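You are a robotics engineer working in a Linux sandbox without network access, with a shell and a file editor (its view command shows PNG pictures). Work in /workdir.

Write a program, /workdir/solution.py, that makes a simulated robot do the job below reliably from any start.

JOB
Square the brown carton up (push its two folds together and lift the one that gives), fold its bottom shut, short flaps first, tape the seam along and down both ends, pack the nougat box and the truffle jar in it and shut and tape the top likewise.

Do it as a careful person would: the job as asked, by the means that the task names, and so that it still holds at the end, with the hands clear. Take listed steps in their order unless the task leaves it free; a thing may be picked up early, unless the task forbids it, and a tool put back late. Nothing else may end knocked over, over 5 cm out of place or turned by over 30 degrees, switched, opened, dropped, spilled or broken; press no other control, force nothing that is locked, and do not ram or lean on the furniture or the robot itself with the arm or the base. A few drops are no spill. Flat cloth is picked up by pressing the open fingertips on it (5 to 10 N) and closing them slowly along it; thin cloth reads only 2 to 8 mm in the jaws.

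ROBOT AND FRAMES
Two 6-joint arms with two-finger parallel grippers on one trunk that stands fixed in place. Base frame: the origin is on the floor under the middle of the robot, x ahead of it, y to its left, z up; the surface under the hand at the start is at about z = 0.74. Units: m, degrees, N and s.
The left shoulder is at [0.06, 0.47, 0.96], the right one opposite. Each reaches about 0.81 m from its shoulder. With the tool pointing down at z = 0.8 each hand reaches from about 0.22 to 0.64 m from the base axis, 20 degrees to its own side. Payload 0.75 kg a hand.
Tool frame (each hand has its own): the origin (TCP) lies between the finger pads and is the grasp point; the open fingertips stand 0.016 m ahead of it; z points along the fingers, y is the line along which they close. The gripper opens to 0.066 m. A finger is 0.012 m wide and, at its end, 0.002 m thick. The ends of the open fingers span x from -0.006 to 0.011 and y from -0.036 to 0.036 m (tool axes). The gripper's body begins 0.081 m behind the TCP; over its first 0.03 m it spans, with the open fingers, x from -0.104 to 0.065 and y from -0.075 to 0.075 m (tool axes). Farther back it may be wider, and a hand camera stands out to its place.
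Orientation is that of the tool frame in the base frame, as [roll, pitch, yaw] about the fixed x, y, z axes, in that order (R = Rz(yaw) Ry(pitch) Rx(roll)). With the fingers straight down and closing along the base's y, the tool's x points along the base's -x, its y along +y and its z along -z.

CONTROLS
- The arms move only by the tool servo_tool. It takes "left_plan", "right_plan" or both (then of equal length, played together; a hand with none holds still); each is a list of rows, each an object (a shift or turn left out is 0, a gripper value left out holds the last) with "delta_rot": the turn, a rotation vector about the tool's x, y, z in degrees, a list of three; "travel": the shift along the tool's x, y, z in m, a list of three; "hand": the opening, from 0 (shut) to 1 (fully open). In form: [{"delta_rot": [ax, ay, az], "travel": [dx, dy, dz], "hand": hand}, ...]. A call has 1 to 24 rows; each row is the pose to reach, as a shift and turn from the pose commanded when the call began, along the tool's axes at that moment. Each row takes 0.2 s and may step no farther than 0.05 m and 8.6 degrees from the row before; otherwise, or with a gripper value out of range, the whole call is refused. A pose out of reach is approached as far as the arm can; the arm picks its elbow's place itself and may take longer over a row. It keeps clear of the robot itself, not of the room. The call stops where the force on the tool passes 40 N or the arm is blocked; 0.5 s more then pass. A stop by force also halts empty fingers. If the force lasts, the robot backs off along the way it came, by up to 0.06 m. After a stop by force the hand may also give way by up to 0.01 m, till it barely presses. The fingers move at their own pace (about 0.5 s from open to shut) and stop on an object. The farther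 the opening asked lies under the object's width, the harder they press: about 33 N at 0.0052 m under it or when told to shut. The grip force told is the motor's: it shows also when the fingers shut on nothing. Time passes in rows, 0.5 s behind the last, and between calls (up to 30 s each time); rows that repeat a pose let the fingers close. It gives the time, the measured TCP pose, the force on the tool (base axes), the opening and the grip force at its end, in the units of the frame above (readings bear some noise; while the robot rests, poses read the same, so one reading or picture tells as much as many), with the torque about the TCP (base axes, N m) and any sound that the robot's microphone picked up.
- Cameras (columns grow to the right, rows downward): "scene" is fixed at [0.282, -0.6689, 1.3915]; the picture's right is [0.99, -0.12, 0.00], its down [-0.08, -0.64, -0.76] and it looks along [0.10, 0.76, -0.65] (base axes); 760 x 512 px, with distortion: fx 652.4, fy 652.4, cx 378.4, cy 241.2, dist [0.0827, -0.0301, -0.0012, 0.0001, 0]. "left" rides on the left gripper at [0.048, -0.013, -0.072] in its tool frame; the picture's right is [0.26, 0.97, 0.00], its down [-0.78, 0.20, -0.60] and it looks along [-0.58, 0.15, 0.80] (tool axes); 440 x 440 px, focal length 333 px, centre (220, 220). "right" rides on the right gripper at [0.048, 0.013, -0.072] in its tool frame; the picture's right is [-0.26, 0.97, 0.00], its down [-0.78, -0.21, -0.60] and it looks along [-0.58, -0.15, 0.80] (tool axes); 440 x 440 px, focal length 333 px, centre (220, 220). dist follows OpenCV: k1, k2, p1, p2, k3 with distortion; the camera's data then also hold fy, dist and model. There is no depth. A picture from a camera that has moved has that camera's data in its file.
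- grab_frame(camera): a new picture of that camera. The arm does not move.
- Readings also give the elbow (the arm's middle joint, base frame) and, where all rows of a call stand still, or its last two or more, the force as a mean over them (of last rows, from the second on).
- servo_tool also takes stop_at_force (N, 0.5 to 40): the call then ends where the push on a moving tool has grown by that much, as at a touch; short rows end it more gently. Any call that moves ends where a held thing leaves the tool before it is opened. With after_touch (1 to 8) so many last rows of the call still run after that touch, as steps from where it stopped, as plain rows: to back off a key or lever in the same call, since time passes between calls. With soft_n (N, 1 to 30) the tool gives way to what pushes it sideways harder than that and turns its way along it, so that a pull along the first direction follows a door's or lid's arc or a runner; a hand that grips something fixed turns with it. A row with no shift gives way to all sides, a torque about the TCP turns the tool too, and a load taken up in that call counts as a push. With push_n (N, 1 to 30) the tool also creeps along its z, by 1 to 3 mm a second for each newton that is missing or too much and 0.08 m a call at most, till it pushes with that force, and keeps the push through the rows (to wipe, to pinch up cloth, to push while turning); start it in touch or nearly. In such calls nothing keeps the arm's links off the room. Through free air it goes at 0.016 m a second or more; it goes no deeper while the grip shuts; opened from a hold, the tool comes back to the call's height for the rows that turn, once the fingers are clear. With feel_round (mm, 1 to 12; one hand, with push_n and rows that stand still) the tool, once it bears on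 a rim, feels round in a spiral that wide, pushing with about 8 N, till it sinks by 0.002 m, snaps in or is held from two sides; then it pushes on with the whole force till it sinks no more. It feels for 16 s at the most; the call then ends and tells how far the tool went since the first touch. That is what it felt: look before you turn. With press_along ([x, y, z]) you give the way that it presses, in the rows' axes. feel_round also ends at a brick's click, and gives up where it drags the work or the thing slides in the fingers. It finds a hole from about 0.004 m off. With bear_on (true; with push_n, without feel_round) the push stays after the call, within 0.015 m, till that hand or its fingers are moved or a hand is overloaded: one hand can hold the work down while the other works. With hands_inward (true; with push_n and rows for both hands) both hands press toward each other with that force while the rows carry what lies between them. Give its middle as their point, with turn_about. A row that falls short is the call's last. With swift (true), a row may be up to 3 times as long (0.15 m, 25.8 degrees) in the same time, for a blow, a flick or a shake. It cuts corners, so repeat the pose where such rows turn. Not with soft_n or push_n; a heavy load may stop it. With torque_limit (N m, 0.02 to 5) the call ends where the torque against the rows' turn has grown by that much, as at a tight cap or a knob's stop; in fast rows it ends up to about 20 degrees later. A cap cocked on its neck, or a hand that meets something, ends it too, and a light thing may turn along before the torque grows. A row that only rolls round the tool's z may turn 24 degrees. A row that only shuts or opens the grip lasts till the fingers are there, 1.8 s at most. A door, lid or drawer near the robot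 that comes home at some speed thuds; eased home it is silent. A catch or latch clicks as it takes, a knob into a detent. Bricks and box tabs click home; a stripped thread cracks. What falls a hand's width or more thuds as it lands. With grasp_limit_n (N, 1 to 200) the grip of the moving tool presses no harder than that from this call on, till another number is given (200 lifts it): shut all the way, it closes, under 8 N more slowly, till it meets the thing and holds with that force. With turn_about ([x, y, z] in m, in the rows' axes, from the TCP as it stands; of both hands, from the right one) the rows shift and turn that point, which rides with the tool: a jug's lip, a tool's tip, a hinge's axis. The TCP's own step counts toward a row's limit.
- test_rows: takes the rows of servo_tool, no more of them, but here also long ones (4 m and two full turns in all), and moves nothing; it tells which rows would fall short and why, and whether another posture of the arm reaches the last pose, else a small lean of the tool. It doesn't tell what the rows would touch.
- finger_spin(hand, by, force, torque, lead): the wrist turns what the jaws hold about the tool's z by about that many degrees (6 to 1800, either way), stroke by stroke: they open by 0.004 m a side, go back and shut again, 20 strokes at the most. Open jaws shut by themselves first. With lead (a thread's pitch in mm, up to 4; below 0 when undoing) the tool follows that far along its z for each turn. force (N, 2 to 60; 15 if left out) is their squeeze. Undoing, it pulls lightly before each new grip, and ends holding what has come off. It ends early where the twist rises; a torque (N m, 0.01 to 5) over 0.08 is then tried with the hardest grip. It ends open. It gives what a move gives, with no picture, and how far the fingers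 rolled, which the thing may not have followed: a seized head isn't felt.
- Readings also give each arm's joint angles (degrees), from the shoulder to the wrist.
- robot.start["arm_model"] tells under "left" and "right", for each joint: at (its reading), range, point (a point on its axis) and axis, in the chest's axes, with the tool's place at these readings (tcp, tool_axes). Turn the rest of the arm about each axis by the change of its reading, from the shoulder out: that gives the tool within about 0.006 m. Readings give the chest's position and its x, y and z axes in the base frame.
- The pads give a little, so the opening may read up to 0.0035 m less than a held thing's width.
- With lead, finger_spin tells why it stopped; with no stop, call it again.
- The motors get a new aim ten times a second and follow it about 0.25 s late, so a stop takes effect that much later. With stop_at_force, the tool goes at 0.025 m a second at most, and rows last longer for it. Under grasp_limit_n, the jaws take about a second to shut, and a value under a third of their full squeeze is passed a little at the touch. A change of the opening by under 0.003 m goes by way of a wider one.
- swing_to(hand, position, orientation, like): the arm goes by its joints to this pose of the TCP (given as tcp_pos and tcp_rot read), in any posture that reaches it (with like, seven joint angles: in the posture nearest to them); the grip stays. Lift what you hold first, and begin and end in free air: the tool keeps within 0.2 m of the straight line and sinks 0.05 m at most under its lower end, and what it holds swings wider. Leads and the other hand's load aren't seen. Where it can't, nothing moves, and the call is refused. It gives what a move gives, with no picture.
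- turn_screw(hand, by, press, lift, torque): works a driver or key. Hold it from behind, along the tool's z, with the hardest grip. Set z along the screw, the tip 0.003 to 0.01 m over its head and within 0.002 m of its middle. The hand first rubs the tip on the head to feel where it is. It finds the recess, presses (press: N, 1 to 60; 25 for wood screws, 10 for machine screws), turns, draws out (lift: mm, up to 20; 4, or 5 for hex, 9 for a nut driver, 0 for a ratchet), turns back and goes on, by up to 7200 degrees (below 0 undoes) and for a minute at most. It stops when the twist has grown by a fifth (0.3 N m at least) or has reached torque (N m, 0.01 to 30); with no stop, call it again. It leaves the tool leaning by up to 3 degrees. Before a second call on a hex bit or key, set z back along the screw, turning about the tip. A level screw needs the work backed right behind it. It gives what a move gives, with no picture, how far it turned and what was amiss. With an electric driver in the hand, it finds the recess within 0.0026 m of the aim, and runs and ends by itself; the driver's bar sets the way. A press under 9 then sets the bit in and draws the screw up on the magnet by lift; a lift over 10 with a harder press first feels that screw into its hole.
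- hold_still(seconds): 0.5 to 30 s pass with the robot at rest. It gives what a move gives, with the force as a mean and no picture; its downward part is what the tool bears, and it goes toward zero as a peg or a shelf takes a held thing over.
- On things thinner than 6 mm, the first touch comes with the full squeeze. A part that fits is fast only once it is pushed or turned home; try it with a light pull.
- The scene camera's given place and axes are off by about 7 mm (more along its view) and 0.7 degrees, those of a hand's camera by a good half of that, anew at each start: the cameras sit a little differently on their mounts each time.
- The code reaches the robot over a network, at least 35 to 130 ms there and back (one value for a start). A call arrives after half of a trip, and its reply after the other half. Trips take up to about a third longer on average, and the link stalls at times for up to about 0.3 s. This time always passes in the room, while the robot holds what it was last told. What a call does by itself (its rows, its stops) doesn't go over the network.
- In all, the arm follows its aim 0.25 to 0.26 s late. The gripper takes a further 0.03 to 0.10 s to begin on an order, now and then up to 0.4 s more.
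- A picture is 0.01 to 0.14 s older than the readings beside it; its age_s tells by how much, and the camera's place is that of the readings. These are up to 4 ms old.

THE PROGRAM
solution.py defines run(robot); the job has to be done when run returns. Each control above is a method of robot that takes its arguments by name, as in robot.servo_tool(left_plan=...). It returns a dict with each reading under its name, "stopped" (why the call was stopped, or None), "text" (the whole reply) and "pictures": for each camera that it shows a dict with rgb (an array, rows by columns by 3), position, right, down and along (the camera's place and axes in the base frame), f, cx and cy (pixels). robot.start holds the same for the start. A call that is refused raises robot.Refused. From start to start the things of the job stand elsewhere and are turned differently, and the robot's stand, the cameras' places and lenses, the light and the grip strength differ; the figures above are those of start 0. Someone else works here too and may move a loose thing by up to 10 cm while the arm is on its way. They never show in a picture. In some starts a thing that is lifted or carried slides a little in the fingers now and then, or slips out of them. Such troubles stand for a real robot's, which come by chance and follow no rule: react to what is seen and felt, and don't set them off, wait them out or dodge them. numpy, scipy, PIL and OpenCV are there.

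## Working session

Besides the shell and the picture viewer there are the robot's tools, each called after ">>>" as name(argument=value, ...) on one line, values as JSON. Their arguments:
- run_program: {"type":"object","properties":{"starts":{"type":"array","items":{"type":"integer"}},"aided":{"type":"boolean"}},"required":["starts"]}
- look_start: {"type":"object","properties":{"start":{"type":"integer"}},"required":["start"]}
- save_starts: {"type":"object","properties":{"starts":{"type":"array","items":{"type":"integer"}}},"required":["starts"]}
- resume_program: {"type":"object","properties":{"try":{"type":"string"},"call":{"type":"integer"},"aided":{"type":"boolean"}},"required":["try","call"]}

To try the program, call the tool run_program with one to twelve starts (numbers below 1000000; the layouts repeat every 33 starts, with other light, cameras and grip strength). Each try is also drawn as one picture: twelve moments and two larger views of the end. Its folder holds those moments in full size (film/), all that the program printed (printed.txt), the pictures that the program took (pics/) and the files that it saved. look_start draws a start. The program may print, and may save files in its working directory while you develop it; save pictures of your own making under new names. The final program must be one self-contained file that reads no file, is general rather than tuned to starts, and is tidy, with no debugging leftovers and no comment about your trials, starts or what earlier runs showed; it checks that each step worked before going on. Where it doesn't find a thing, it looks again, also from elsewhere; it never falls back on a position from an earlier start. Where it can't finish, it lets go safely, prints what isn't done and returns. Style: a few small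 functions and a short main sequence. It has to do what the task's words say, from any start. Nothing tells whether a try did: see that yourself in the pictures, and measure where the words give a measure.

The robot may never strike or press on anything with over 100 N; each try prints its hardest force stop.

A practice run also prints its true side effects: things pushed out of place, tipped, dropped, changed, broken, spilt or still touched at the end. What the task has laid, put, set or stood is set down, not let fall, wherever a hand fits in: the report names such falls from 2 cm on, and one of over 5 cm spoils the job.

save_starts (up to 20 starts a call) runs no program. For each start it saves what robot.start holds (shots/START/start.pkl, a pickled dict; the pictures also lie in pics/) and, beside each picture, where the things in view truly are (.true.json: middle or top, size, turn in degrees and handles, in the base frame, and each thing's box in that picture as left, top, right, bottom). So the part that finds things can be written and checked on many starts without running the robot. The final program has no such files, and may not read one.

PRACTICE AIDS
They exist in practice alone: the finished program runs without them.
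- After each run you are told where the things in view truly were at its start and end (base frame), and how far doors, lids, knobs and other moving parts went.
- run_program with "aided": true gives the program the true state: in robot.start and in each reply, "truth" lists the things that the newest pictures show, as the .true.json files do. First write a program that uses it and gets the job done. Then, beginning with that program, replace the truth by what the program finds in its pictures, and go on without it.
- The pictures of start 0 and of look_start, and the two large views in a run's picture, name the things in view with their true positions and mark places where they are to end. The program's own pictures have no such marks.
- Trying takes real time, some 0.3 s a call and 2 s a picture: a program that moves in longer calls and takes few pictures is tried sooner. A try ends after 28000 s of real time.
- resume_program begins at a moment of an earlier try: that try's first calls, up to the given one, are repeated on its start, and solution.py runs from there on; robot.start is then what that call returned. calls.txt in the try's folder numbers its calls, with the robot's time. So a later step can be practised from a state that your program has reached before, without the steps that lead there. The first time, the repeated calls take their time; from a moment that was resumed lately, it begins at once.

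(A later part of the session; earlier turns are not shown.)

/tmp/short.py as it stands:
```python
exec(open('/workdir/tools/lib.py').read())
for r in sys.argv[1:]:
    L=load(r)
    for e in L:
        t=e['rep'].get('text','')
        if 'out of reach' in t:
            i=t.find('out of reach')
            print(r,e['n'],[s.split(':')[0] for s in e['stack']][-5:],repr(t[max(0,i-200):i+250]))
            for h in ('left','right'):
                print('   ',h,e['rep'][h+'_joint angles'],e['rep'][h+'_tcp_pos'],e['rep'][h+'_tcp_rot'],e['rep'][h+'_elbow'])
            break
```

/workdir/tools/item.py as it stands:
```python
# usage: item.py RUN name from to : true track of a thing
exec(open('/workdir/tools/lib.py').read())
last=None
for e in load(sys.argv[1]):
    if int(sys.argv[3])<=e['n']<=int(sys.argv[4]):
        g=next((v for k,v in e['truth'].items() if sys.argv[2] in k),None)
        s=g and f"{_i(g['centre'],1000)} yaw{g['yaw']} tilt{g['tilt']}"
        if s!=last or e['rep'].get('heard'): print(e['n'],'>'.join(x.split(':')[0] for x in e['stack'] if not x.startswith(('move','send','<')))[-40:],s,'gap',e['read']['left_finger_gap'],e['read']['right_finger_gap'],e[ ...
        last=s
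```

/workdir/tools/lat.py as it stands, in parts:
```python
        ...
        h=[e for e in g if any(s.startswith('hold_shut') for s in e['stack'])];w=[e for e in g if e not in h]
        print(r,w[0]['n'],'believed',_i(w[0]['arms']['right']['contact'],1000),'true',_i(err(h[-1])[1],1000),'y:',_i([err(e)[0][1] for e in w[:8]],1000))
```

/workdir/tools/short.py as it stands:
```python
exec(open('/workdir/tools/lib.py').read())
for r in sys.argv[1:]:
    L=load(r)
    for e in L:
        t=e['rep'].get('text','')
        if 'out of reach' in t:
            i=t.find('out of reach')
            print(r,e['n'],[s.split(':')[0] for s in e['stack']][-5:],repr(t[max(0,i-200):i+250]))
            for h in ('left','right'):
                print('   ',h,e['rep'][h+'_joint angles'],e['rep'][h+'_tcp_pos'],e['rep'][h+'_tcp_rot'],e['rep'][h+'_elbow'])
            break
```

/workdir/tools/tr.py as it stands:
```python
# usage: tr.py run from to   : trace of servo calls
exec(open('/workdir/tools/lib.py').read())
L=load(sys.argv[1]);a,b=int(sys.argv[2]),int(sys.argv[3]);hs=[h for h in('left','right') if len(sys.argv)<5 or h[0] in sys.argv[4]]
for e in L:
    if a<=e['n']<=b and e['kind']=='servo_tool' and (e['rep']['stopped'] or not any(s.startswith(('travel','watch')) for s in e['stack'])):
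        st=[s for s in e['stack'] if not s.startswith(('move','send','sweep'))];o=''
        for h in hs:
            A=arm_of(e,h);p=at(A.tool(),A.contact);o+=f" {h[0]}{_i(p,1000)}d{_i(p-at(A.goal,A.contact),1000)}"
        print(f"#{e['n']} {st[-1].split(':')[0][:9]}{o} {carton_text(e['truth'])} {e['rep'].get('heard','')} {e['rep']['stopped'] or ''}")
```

```bash
cd /workdir && export OMP_NUM_THREADS=1; sed -i 's/^        print(r,w\[0\]/        if w: print(r,w[0]/' tools/lat.py; python3 tools/lat.py 067 | sed 's/believed.*y://; s/067_start//' | tail -15 | tr '\n' ';'; echo; grep -A12 "DONE 16" runs/067_start16/out.txt | cut -c1-170; python3 tools/short.py 067_start16 | cut -c1-400; grep "tape gun" runs/067_start16/out.txt | head -5;  grep "tape gun" runs/067_start14/out.txt | sed -n '1,5p;$p'; grep -A8 "DONE 6" runs/067_start25/out.txt | cut -c1-170; python3 tools/tr.py 067_start25 262 282
```

```text
17 370  [5 3 4 3 1 1 0 2];17 642  [-3 -1 0 2 1 0 3 3];18 375  [3 6 2 1 1 3 4 4];18 643  [3 5 2 3 1 5 3 3];20 373  [-1 3 2 2 3 1 3 3];20 644  [3 4 0 1 0 3 2 3];21 416  [9 -1 1 0 1 0 -1 1];21 687  [11 -3 -1 -3 -3 -1 0 4];22 395  [4 2 1 1 1 0 0 1];22 662  [6 4 1 1 0 3 3 1];23 373  [9 -2 0 2 -3 -3 2 0];23 665  [8 -2 1 -1 -2 0 0 1];27 372  [10 6 2 2 -1 4 4 5];27 455  [4 3 -1 0 0 4 4 4];27 725  [6 2 0 2 0 3 5 6];
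DONE 16 folding the long top flaps call=605 t=1320 C[355 -26 792] h158 up180 a90 B[90 ? 90 90] T[43 86 44 86]
#611 carton [352 -28] [-22 0 90 90 44 35 44 83] s=0.97 (0s) | C[355 -26 792] h158 up180 a90 B[90 ? 90 90] T[43 86 44 86]
#611 carton [352 -28] [-22 0 90 90 44 35 44 83] s=0.97 (0s) | C[355 -26 792] h158 up180 a90 B[90 ? 90 90] T[43 86 44 86]
#615 tape gun [623 -324] [6] s=0.95 (0s) | err [-5 -1] yaw 6.0 tilt 0 z 0.769
#620 tape gun [625 -322] [7] s=0.98 (0s) | err [-3 -1] yaw 6.0 tilt 0 z 0.769
#625 GRIP right [-191 34 -3] [0 52 0] 0.92
While taping the top: a move fell short.
#651 GRIP right [-191 34 -4] [0 52 0] 0.93
#663 carton [352 -28] [-22 0 90 90 45 36 46 83] s=0.97 (0s) | C[355 -25 792] h158 up180 a90 B[90 ? 90 90] T[45 87 45 86]
#663 carton [352 -28] [-22 0 90 90 45 35 46 83] s=0.97 (0s) | C[355 -25 792] h158 up180 a90 B[90 ? 90 90] T[45 87 45 86]
#667 tape gun [625 -322] [7] s=0.95 (0s) | err [-4 -1] yaw 6.0 tilt 0 z 0.769
#672 tape gun [625 -323] [6] s=0.97 (0s) | err [-4 -2] yaw 6.0 tilt 0 z 0.769
#677 GRIP right [-192 34 -2] [0 52 0] 0.91
067_start16 639 ['tape', 'draw_tape', 'hold_shut', 'move', 'send'] "\nleft_wrist_torque: [-0.04, -0.32, -0.19]\nleft_finger_gap: 0.0346\nleft_gripper_force: 0.0\nleft_joint angles: [81.0, 31.4, 0.0, 103.2, -88.8, 41.3, 119.1]\nleft_elbow: [0.092, 0.2649, 1.1849]\nleft hand out of reach, approached as far as the arm can: row 2 (row 2: the arm would meet the robot's body; short by 0.006 m and 1.0 de
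    left [81.0, 31.4, 0.0, 103.2, -88.8, 41.3, 119.1] [0.2723, -0.0289, 0.8675] [175.0, 57.4, 144.4] [0.092, 0.2649, 1.1849]
    right [25.6, 5.0, 0.0, 91.4, 31.8, 51.3, -52.5] [0.4692, -0.1828, 1.0745] [-177.6, 43.2, -114.0] [0.1369, -0.433, 1.2541]
#114 tape gun [610 -288] [24] s=0.93 (32s) | err [-4 -2] yaw 23.0 tilt 0 z 0.769
#119 tape gun [609 -288] [24] s=0.94 (0s) | err [-5 -2] yaw 23.0 tilt 0 z 0.769
#123 tape gun [608 -288] [24] s=0.98 (0s) | err [-6 -2] yaw 23.0 tilt 0 z 0.769
#133 tape gun [599 -362] [-20] s=0.94 (0s) | err [-4 -1] yaw -21.0 tilt 0 z 0.769
DONE 1 moving the tape gun aside call=134 t=275 C?
#114 tape gun [444 -306] [156] s=0.63 (29s) | err [63 4] yaw 10.0 tilt 0 z 0.769
#119 tape gun [629 -445] [9] s=0.96 (1s) | err [-9 -2] yaw 10.0 tilt 0 z 0.769
#123 tape gun [628 -445] [10] s=0.98 (0s) | err [-10 -3] yaw 10.0 tilt 0 z 0.769
#133 tape gun [599 -569] [-20] s=0.94 (0s) | err [-8 -1] yaw -20.0 tilt 0 z 0.769
DONE 1 moving the tape gun aside call=134 t=266 C?
DONE 18 putting the tape gun back call=731 t=1620 C?
DONE 6 standing it up call=257 t=508 C[385 21 861] h-104 up0 a77 B[1 0 1 -1] T[2 0 0 0]
#263 carton [383 17] [-104 0 78 0 1 2 2 -2] s=0.97 (0s) | C[385 21 861] h-104 up0 a77 B[1 0 1 -1] T[2 0 0 0]
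#263 carton [383 17] [-104 0 78 0 1 2 2 -2] s=0.97 (0s) | C[385 21 861] h-104 up0 a77 B[1 0 1 -1] T[2 0 0 0]
#288 carton [419 -1] [-28 0 65 0 0 83 0 83] s=0.93 (6s) | C[422 2 861] h-27 up0 a65 B[-1 1 -1 1] T[0 0 1 0]
#288 carton [419 -1] [-28 0 66 0 0 4 0 3] s=0.98 (1s) | C[422 2 861] h-27 up0 a65 B[-1 1 -1 1] T[0 0 1 0]
While folding the short bottom flaps: a flap does not stay where it was folded.
#302 carton [419 -1] [-28 0 65 0 0 4 0 3] s=0.99 (1s) | C[422 2 861] h-27 up0 a65 B[-1 1 -1 1] T[0 0 1 0]
#302 carton [419 -1] [-28 0 65 0 0 4 0 3] s=0.99 (1s) | C[422 2 861] h-27 up0 a65 B[-1 1 -1 1] T[0 0 1 0]
#328 carton [405 -15] [36 0 51 0 1 83 1 77] s=0.91 (5s) | C[408 -12 861] h36 up0 a50 B[2 1 0 -1] T[0 -1 1 0]
#269 come_to l[442 132 962]d[1 -1 1] r[324 -98 961]d[0 1 0] C[385 21 861] h-104 up0 a77 B[1 0 1 -1] T[2 0 0 0]  
#270 fold_shor l[432 113 956]d[1 0 -1] r[334 -79 956]d[0 0 -1] C[385 21 861] h-104 up0 a77 B[1 0 1 -1] T[2 0 0 0]  
#271 fold_shor l[422 95 955]d[-1 -2 -1] r[344 -63 955]d[1 -1 0] C[371 26 861] h-85 up0 a61 B[0 3 0 5] T[1 0 0 0]  
#272 fold_shor l[411 74 944]d[0 0 1] r[355 -42 940]d[0 -3 -3] C[360 34 861] h-66 up0 a39 B[-2 4 -2 4] T[0 0 0 0]  
#273 fold_shor l[404 58 920]d[2 3 1] r[364 -24 914]d[1 -3 -5] C[379 24 861] h-42 up0 a30 B[-1 2 -1 2] T[0 0 -1 0]  
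#274 fold_shor l[407 57 913]d[3 -1 20] r[367 -20 905]d[5 4 13] C[385 25 861] h-39 up0 a28 B[-1 2 -1 2] T[-3 0 0 0]  
#275 fold_shor l[416 83 945]d[0 1 -2] r[350 -48 946]d[0 0 -2] C[388 22 888] h-47 up2 a54 B[-1 1 -1 1] T[-1 0 -1 0]  
#276 fold_shor l[419 90 928]d[-1 0 0] r[346 -56 926]d[0 0 -1] C[387 22 861] h-48 up0 a59 B[-1 1 -1 1] T[0 0 -1 0]  
#277 fold_shor l[414 78 914]d[2 2 4] r[354 -43 910]d[1 -1 0] C[398 16 861] h-37 up0 a56 B[-1 1 -1 1] T[-1 0 0 0]  
#278 fold_shor l[427 91 913]d[11 9 20] r[350 -55 886]d[0 -6 -7] C[415 7 866] h-37 up4 a71 B[-1 1 -1 1] T[-1 0 2 0]  
#280 fold_shor l[416 80 916]d[4 5 6] r[353 -46 903]d[0 -4 -7] C[423 3 861] h-28 up0 a68 B[-1 1 -1 1] T[-1 0 1 0]  
#281 fold_shor l[415 79 925]d[0 -1 2] r[351 -47 922]d[1 -1 -1] C[422 2 861] h-27 up0 a65 B[-1 1 -1 1] T[0 0 1 0]  
#282 check_fla l[424 98 997]d[0 -1 0] r[341 -66 997]d[0 -1 0] C[422 2 861] h-27 up0 a65 B[-1 1 -1 1] T[0 0 1 0]  
```

```bash
cd /workdir && export OMP_NUM_THREADS=1; grep -A4 "DONE 5" runs/067_start25/out.txt | cut -c1-170; python3 tools/tr.py 067_start25 240 256; python3 tools/item.py 067_start25 "back wall" 240 256; grep -h "DONE [568] " runs/06[27]*/out.txt | sed 's/DONE \(.\).*C\[/\1 [/; s/ B\[.*//; s/ up[0-9]*//' | paste - - - | head -30; grep "tape gun" runs/067_start16/out.txt | sed -n '6,9p'; python3 tools/item.py 067_start16 "tape gun" 380 620 | cut -c1-120 | tail -14
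```

```text
DONE 5 squaring the carton call=235 t=465 C[364 13 814] h-91 up90 a92 B[0 0 0 0] T[1 0 0 0]
#241 carton [362 10] [-91 90 92 0 -4 -1 -2 0] s=0.99 (0s) | C[364 13 814] h-91 up90 a92 B[0 0 0 0] T[1 0 0 0]
#256 carton [383 17] [-105 0 78 0 1 0 3 -3] s=0.97 (5s) | C[385 21 861] h-104 up0 a77 B[1 0 1 -1] T[2 0 0 0]
#256 carton [383 17] [-104 0 78 0 1 0 3 -3] s=0.97 (0s) | C[385 21 861] h-104 up0 a77 B[1 0 1 -1] T[2 0 0 0]
DONE 6 standing it up call=257 t=508 C[385 21 861] h-104 up0 a77 B[1 0 1 -1] T[2 0 0 0]
#245 grip l[292 185 1032]d[-2 1 -1] r[226 1 878]d[-1 2 -1] C[375 18 814] h-91 up90 a92 B[1 0 2 -1] T[1 0 0 0]  
#246 lead l[292 185 1032]d[-2 1 -1] r[272 -2 897]d[-1 0 -3] C[375 17 814] h-91 up90 a92 B[1 0 2 -1] T[1 0 0 0]  
#247 grip l[292 185 1032]d[-2 1 -1] r[272 -1 900]d[0 1 0] C[380 17 815] h-93 up88 a89 B[1 0 -11 -1] T[2 0 0 0]  
#248 lead l[292 185 1032]d[-2 1 -1] r[463 -48 991]d[31 -16 38] C[436 -8 871] h-93 up16 a77 B[1 0 4 -1] T[12 0 0 0]  
#249 grip l[292 185 1032]d[-2 1 -1] r[431 -32 956]d[0 1 2] C[385 21 861] h-104 up0 a77 B[1 0 1 -1] T[2 0 0 0]  
#250 lead l[292 185 1032]d[-2 1 -1] r[431 -34 1005]d[0 -1 1] C[385 21 861] h-104 up0 a77 B[1 0 1 -1] T[2 0 0 0]  
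5 [360 6 814] h-89 a92	6 [360 -21 861] h-91 a87	8 [358 -22 861] h-26 a87
5 [364 7 814] h-90 a92	6 [366 -21 861] h-90 a87	8 [363 -20 861] h-26 a87
5 [367 9 814] h-89 a92	6 [366 -16 861] h-90 a87	8 [361 -20 861] h-26 a87
5 [357 12 814] h-90 a92	6 [359 -18 861] h-89 a87	8 [358 -18 861] h-26 a87
5 [369 8 814] h-88 a92	6 [363 -17 861] h-89 a88	8 [364 -18 861] h-25 a87
5 [352 6 814] h-89 a92	6 [353 -17 861] h-90 a88	8 [353 -25 861] h-27 a87
5 [364 6 814] h-91 a92	6 [360 -17 861] h-91 a86	8 [358 -24 861] h-27 a87
5 [364 8 814] h-90 a92	6 [361 -20 861] h-90 a87	8 [360 -22 861] h-26 a87
5 [366 13 814] h-90 a92	6 [362 -13 861] h-90 a87	8 [364 -18 861] h-25 a87
5 [375 7 814] h-91 a92	6 [366 -18 861] h-91 a87	8 [365 -22 861] h-26 a87
5 [399 9 814] h-92 a92	6 [400 -16 861] h-91 a87	8 [398 -22 861] h-30 a87
5 [347 -16 814] h-90 a92	6 [358 -21 861] h-90 a89	8 [360 -25 861] h-26 a87
5 [367 13 814] h-90 a92	6 [358 -10 861] h-91 a87	8 [361 -16 861] h-25 a87
5 [369 10 814] h-89 a90	6 [366 -15 861] h-90 a87	8 [364 -16 861] h-25 a87
5 [364 0 814] h-91 a91	6 [361 -19 861] h-91 a87	8 [361 -24 861] h-26 a87
5 [369 12 814] h-91 a91	6 [364 -14 861] h-91 a87	8 [363 -15 861] h-26 a87
5 [361 2 814] h-91 a92	6 [362 -22 861] h-91 a87	8 [361 -25 861] h-27 a87
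5 [365 25 814] h-92 a91	6 [356 -16 861] h-90 a86	8 [356 -20 861] h-26 a87
5 [359 4 814] h-91 a90	6 [356 -24 861] h-91 a87	8 [355 -26 861] h-27 a87
5 [360 6 814] h-89 a87	6 [358 -18 861] h-90 a85	8 [360 -21 861] h-26 a87
5 [362 6 814] h-91 a90	6 [360 -18 861] h-90 a88	8 [358 -19 861] h-26 a87
5 [401 2 814] h-91 a90	6 [396 -16 861] h-92 a86	8 [399 -20 861] h-31 a87
5 [364 13 814] h-91 a92	6 [385 21 861] h-104 a77	5 [360 10 814] h-90 a91
6 [358 -13 861] h-90 a87	8 [358 -18 861] h-26 a87	
#346 tape gun [622 -321] [6] s=0.91 (1s) | err [-4 1] yaw 7.0 tilt 0 z 0.769
#351 tape gun [624 -321] [7] s=0.97 (0s) | err [-3 -2] yaw 7.0 tilt 0 z 0.769
#615 tape gun [623 -324] [6] s=0.95 (0s) | err [-5 -1] yaw 6.0 tilt 0 z 0.769
#620 tape gun [625 -322] [7] s=0.98 (0s) | err [-3 -1] yaw 6.0 tilt 0 z 0.769
384 works>tape>draw_tape>roll [205 61 1011] yaw-24.0 tilt90 gap 0.0657 0.0228 snap
385 works>tape>draw_tape>roll [214 57 1085] yaw-23.0 tilt90 gap 0.0657 0.0228 
386 works>tape>draw_tape [215 57 1085] yaw-23.0 tilt90 gap 0.0657 0.0228 
387 works>tape>travel [215 57 1086] yaw-23.0 tilt91 gap 0.0657 0.0228 
388 works>tape>lay_gun_down>travel [450 -68 1032] yaw6.0 tilt30 gap 0.0657 0.0226 
389 works>tape>lay_gun_down>travel [485 -288 911] yaw1.0 tilt19 gap 0.0657 0.0226 
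390 y_gun_down>grip_seen>grip_seen>look>wait [484 -288 911] yaw1.0 tilt19 gap 0.0657 0.0226 
392 works>tape>lay_gun_down [481 -287 776] yaw6.0 tilt3 gap 0.0657 0.0219 
393 works>tape>lay_gun_down [480 -286 770] yaw6.0 tilt1 gap 0.0657 0.0219 
394 works>tape>lay_gun_down>let_go>grip [480 -287 769] yaw6.0 tilt0 gap 0.0657 0.0327 
422 works>turn_over>travel None gap 0.0657 0.0657 
423 works>turn_over>travel [480 -287 769] yaw6.0 tilt0 gap 0.0657 0.0657 
513 works>pack>put_in>watch>travel None gap 0.0655 0.0657 
518 works>pack>put_in>close_on>travel [480 -287 769] yaw6.0 tilt0 gap 0.0655 0.0657 Traceback (most recent call last):
  File "/workdir/tools/item.py", line 7, in <module>
    s=g and f"{_i(g['centre'],1000)} yaw{g['yaw']} tilt{g['tilt']}"
                                         ~^^^^^^^
KeyError: 'yaw'
```

```bash
cd /workdir && wc -l part/* && cat part/1_geometry.py part/2_arm.py part/5_motion.py
```

```text
   98 part/1_geometry.py
  103 part/2_arm.py
  228 part/3_vision.py
  102 part/4_shapes.py
  135 part/5_motion.py
  168 part/6_seeing.py
  147 part/7_items.py
  248 part/8_carton.py
  149 part/9_tape.py
   59 part/9z_main.py
 1437 total
"""Square a flat carton up, tape its bottom, pack it and tape its top.

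The hand cameras find every thing by fitting a solid model to its coloured outline. The flat
carton also serves to calibrate both arms. Forces come from aiming the soft joints past a contact.
Lengths are in m, angles in degrees and forces in N.
"""
from collections import namedtuple
from functools import partial
from itertools import islice, product

import cv2
import numpy as np
from scipy.spatial.transform import Rotation

X, Y, Z = np.eye(3)
TABLE = 0.74


class Trouble(Exception):
    """A step did not work."""


# ---------------------------------------------------------------- geometry

def unit(v):
    return np.asarray(v, float) / np.linalg.norm(v)


def sin(degrees):
    return np.sin(np.radians(degrees))


def cos(degrees):
    return np.cos(np.radians(degrees))


def wrap(angle, period=360):
    return (angle + period / 2) % period - period / 2


def heading(v):
    return np.degrees(np.arctan2(v[1], v[0]))


def rot(axis, degrees=1):
    return cv2.Rodrigues(np.radians(degrees) * np.asarray(axis, float))[0]


def turn_of(R):
    return Rotation.from_matrix(R[:3, :3]).as_rotvec(degrees=True)


def axes(z, x):
    """The rotation with this z axis whose x axis is nearest to x."""
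    y = unit(np.cross(z, x))
    return np.column_stack([np.cross(y, unit(z)), y, unit(z)])


def lean(out, tilt):
    """Fingers down, the hand leaning toward a level direction, its camera on that side."""
    return axes(-cos(tilt) * Z - sin(tilt) * out, cos(tilt) * out - sin(tilt) * Z)


def pose(position, R=np.eye(3)):
    T = np.eye(4)
    T[:3, :3], T[:3, 3] = R, position
    return T


def at(T, point):
    return np.asarray(point) @ T[:3, :3].T + T[:3, 3]


def moved(T, shift):
    return pose(T[:3, 3] + shift, T[:3, :3])


def placing(point, place, R):
    """The pose with this rotation that brings one of its own points to a place."""
    return pose(place - R @ point, R)


def blend(A, B, share):
    turn = turn_of(A[:3, :3].T @ B[:3, :3])
    return pose(A[:3, 3] + share * (B - A)[:3, 3], A[:3, :3] @ rot(turn, share))


def apart(A, B):
    """Distance and angle between two poses."""
    return np.linalg.norm([(B - A)[:3, 3], turn_of(A[:3, :3].T @ B[:3, :3])], axis=1)


def between(poses, step=(0.02, 5)):
    """Poses at most one step apart along the straight pieces through these."""
    dense = [poses[0]]
    for A, B in zip(poses, poses[1:]):
        dense += [blend(A, B, s) for s in np.linspace(0, 1, 2 + int(max(apart(A, B) / step)))[1:]]
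    return dense


# ---------------------------------------------------------------- arms

UPPER_ARM, FOREARM, WRIST_TO_TCP = np.array([0.06, 0, 0.3]), 0.3, 0.1997
USEFUL_RANGE = np.array([[-175, 175], [-104, 70], [18, 178], [-175, 175], [6, 126], [-175, 175]])
GIVE = np.degrees(1 / np.array([70, 250, 220, 55, 100, 15]))  # degrees per N m from outside
SAG = np.array([0, 0.131, 0.102, 0.6, 0.36, 2.5])  # degrees per N m of the arm's own weight
DRY_FRICTION = np.array([0.1, 0.278, 0.047, 0.2, 0.2, 0.19])  # degrees of lag
LOAD_FRICTION = np.array([0, 0.06, 0.092, 0, 0, 0])  # degrees of lag per N m
FINGERTIP, OPEN = 0.016 * Z, 0.066
MOUNTS = {"left": pose([0.0484, -0.0128, -0.0727], rot([-31.16, -23.965, 72.425])),
          "right": pose([0.0484, 0.0128, -0.0727], rot([-25.675, -33.36, 100.79]))}
# Balls (x, y, z, radius) that fill the hand behind the fingers, in the tool frame.
HAND = np.array([[0, -0.055, -0.095, 0.025], [0, 0.055, -0.095, 0.025], [0.05, 0, -0.09, 0.022],
                 [-0.075, 0, -0.11, 0.033], [0, 0, -0.13, 0.045], [0, 0, -0.2, 0.045]])


class Arm:
    """One arm's kinematics, calibration and softness."""

    def __init__(self, name, side):
        self.name, self.side = name, side
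        self.shoulder = np.array([0.06, 0.47 * side, 0.96])
        self.home = pose([0.3, 0.46 * side, 1.04], lean(-X, 0))
        self.offsets = np.zeros(6)  # true minus motor joint angles
        self.mount = MOUNTS[name]  # the camera in the tool frame
        self.contact = FINGERTIP  # where pushes act, in the tool frame
        self.hold(None)
        self.opening = self.gap = OPEN  # asked and measured
        self.read = self.aim = self.goal = None  # poses: by the motors, commanded, wanted
        self.push = self.lead = self.lag = self.posture = self.table_colour = None

    def hold(self, thing, weight=0, balls=((0, 0, 0, 0),)):
        """Note what the hand holds: its weight and balls that fill it, the heavy one first."""
        self.held, self.weight, self.load = thing, weight, np.array(balls)

    def chain(self, q):
        """The tool pose, and a point and the axis of each joint."""
        frames = [rot(Z, q[0])]
        for axis, angle in zip((Y, Y, Z, Y, Z), q[1:]):
            frames.append(frames[-1] @ rot(axis, angle))
        elbow = self.shoulder + frames[1] @ UPPER_ARM
        wrist = elbow + FOREARM * frames[2][:, 2]
        points = np.array([self.shoulder, self.shoulder, elbow, wrist, wrist, wrist])
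        hinges = np.array([R[:, i] for R, i in zip(frames, (2, 1, 1, 2, 1, 2))])
        return pose(wrist + WRIST_TO_TCP * frames[5][:, 2], frames[5]), points, hinges

    def joints(self, T):
        """Joint angles for a tool pose, elbow up; out of reach, those of the stretched arm."""
        wrist = at(T, -WRIST_TO_TCP * Z) - self.shoulder
        a, b, d = np.linalg.norm(UPPER_ARM), FOREARM, np.linalg.norm(wrist)
        corners = np.array([a * a + d * d - b * b, b * b + d * d - a * a]) / [2 * a * d, 2 * b * d]
        upper, fore = np.degrees(np.arccos(np.clip(corners, -1, 1)))
        tilt = heading([wrist[2], np.hypot(*wrist[:2])])
        shoulder = tilt - upper - heading(UPPER_ARM[::-2])
        M = (rot(Z, heading(wrist)) @ rot(Y, tilt + fore)).T @ T[:3, :3]
        return np.array([heading(wrist), shoulder, tilt + fore - shoulder, heading(M[:, 2]),
                         heading([M[2, 2], np.hypot(*M[:2, 2])]), heading(M[2] * [-1, 1, 0])])

    def ease(self, poses):
        """The least room that any joint has left along a path; below 0 it cannot be followed."""
        q = np.array([self.joints(T) for T in between(poses)]) - self.offsets
        if len(q) > 1 and np.abs(np.diff(q, axis=0)).max() > 45:
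            return -100
        return min((q - USEFUL_RANGE[:, 0]).min(), (USEFUL_RANGE[:, 1] - q).min())

    def tool(self):
        """Where the tool truly is."""
        return self.chain(self.joints(self.read) + self.offsets)[0]

    def balls(self, T):
        """Balls that fill the two fingertips, the rest of the hand, its load and the forearm."""
        elbow, wrist = self.chain(self.joints(T))[1][2:4]
        fingers = [[0.002, side * (self.opening / 2 + out), z, radius]
                   for out, z, radius in ((0.002, 0.01, 0.007), (0.012, -0.035, 0.018))
                   for side in (-1, 1)]
        balls = np.vstack([fingers, HAND, self.load])
        balls[:, :3] = at(T, balls[:, :3])
        return np.vstack([balls, np.linspace(np.r_[elbow, 0.04], np.r_[wrist, 0.04], 6)])

    def facing(self, target, R, distance):
        """The tool pose that shows a point between and above the fingers."""
        return placing(at(self.mount, distance * unit([0, -0.17, 1])), target, R)

    def aim_for(self, T, push):
        """The next pose to command, so that the tool comes to T and pushes with this force."""
        q = self.joints(T)
        _, points, hinges = self.chain(q)

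        def torque(point, force, count=6):
            return np.cross(hinges, point - points) @ force * (np.arange(6) < count)

        elbow, wrist = points[2:4]
        own = (torque(0.3 * self.shoulder + 0.7 * elbow, -7.8 * Z, 2)
               + torque(0.4 * elbow + 0.6 * wrist, -7.4 * Z, 3)
               + torque(at(T, -0.125 * Z), -8.8 * Z) + torque(at(T, [-0.07, 0, -0.12]), -1.2 * Z))
        outer = -torque(at(T, self.load[0, :3]), self.weight * Z) - torque(at(T, self.contact), push)
        lead = q - GIVE * outer
        self.lead, self.lag = lead, np.clip(self.lag + (lead - self.lead) / 0.1, -1, 1)
        self.goal, self.push = T, push
        friction = self.lag * (DRY_FRICTION + LOAD_FRICTION * np.abs(own + outer))
        return self.chain(lead - SAG * own + friction - self.offsets)[0]


# ---------------------------------------------------------------- motion

class Rig:
    """Both arms, their cameras and what is known of the table."""

    def __init__(self, robot):
        self.robot, self.heard = robot, ""
        self.arms = self.left, self.right = Arm("left", 1), Arm("right", -1)
        self.dice = np.random.default_rng(0)
        self.things = {}  # shape: last known state, of all that no hand holds
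        self.furniture = [block(pose(0), [0.5, 0, TABLE - 0.5], [1, 1, 0.5]),
                          block(pose(0), [0, 0, 0.5], [0.195, 1, 0.335])]
        self.furniture += [block(pose(arm.shoulder), 0, [0.07, 0.07, 0.15]) for arm in self.arms]
        self.overview = []  # the first pictures of the table
        self.site = self.gun_home = None  # where the carton is worked on; where the gun lay
        self.note(robot.start)
        self.relax()

    def note(self, reply):
        for arm in self.arms:
            R = Rotation.from_euler("xyz", reply[f"{arm.name}_tcp_rot"], degrees=True).as_matrix()
            arm.read = pose(reply[f"{arm.name}_tcp_pos"], R)
            arm.gap = reply[f"{arm.name}_finger_gap"]
            arm.posture = reply[f"{arm.name}_joint angles"]
        self.heard += str(reply.get("heard", ""))

    def relax(self):
        """Command both hands to stay where they are, without any push."""
        for arm in self.arms:
            arm.lead, arm.lag = arm.joints(arm.tool()), np.zeros(6)
            arm.aim = arm.aim_for(arm.tool(), 0 * Z)
            angles = Rotation.from_matrix(arm.aim[:3, :3]).as_euler("xyz", degrees=True)
            self.note(self.robot.swing_to(hand=arm.name, position=arm.aim[:3, 3].tolist(),
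                                          orientation=angles.tolist(), like=arm.posture))

    def move(self, paths, speed=0.1):
        """Lead arms in step through their waypoints: poses, or pairs of a pose and a push."""
        rows = {arm: [] for arm in paths}
        for stage in zip(*paths.values()):
            legs = {arm: (arm.goal, arm.push, *(way if isinstance(way, tuple) else (way, 0 * Z)))
                    for arm, way in zip(paths, stage)}
            count = 1 + int(max(max(*apart(A, B) / [0.2 * speed, 6], np.linalg.norm(b - a) / 3)
                                for A, a, B, b in legs.values()))
            for arm, (A, a, B, b) in legs.items():
                rows[arm] += [arm.aim_for(blend(A, B, share), a + share * (b - a))
                              for share in np.linspace(0, 1, count + 1)[1:]]
        while any(rows.values()):
            self.send({arm: aims[:24] for arm, aims in rows.items()})
            rows = {arm: aims[24:] for arm, aims in rows.items()}

    def sweep(self, ways, *stages, speed=0.05):
        """Move through the waypoints that a function gives while its arguments pass these stages."""
        for first, last in zip(stages, stages[1:]):
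            points = [ways(*values) for values in np.linspace(first, last, 7)[1:]]
            self.move({arm: [point[arm] for point in points] for arm in points[0]}, speed)

    def send(self, rows):
        plans = {}
        for arm, aims in rows.items():
            plans[f"{arm.name}_plan"] = [
                {"travel": step[:3, 3].tolist(), "delta_rot": turn_of(step).tolist(),
                 "hand": arm.opening / OPEN} for step in np.linalg.inv(arm.aim) @ aims]
            arm.aim = aims[-1]
        reply = self.robot.servo_tool(**plans)
        self.note(reply)
        trouble = reply["stopped"] or "out of reach" in reply["text"] and "a move fell short"
        for arm in self.arms:
            if arm.held and arm.gap < 0.005:
                shape, state, grip = arm.held
                arm.hold(None)
                self.things[shape] = np.r_[(arm.tool() @ np.linalg.inv(grip))[:2, 3], state[2:]]
                trouble = f"the {shape.name} slipped out of the fingers"
        if trouble:
            self.relax()
            raise Trouble(trouble)

    def grip(self, arms, opening):
        for arm in arms:
            arm.opening = opening
        self.send({arm: [arm.aim] for arm in arms})

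    def wait(self, seconds=0.5):
        self.note(self.robot.hold_still(seconds=seconds))

    def look(self, arms):
        self.wait()
        pictures = [self.robot.grab_frame(camera=arm.name)["pictures"][arm.name] for arm in arms]
        for arm, picture in zip(arms, pictures):
            if arm.table_colour is None:
                first = self.robot.start["pictures"][arm.name]
                arm.table_colour = table_colour([first["rgb"], picture["rgb"]])
        return [View(arm, picture) for arm, picture in zip(arms, pictures)]

    def other(self, arm):
        return self.right if arm is self.left else self.left

    def parts(self, but=None):
        return [part for shape, state in self.things.items() if shape != but
                for part in shape.parts(state)]

    def room(self, arm, poses, tips=True):
        """For each pose, how far the arm stays from the furniture, the things and the other arm."""
        other = self.other(arm)
        own, others = np.vstack([arm.balls(T) for T in poses]), other.balls(other.goal)
        to_other = np.linalg.norm(own[:, None, :3] - others[:, :3], axis=2) - others[:, 3]
        gaps = np.minimum(to_other.min(1), distances(own[:, :3], self.furniture + self.parts()))
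        return (gaps - own[:, 3]).reshape(len(poses), -1)[:, 0 if tips else 2:].min(1)

    def travel(self, arm, goal):
        """Bring a hand to a pose through free air, on a curve that strays as little as it can."""
        first, last = arm.joints(arm.goal), arm.joints(goal)
        shares = np.linspace(0, 1, 4 + int(np.abs(last - first).max() / 5))
        at_first, at_last = self.room(arm, [arm.goal, goal]) - 0.003
        needed = np.minimum(at_first + 0.1 * shares, at_last + 0.1 * (1 - shares)).clip(max=0.03)
        least_ease = min(0, arm.ease([arm.goal]), arm.ease([goal])) - 0.1
        for stray in np.linspace(0, 40, 400):
            bow = np.outer(4 * shares * (1 - shares), stray * self.dice.normal(size=6))
            path = [arm.chain(q)[0] for q in first + np.outer(shares, last - first) + bow]
            clear = all(self.room(arm, path) > needed - stray / 3000)
            if clear and arm.ease(path) > least_ease:
                return self.move({arm: path[1:]}, 0.18)
        raise Trouble(f"the {arm.name} hand finds no free way")

    def choose(self, options):
        """Of pairs of an arm and a path, the one with most play in the joints and room at its ends."""
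        def merit(option):
            arm, path = option[:2]
            return min(arm.ease(path), 10 + 700 * self.room(arm, [path[0], path[-1]], False).min(), 25)

        best = max(options, key=merit)
        if best[0].ease(best[1]) < 0:
            raise Trouble("the work is out of reach")
        return best
```

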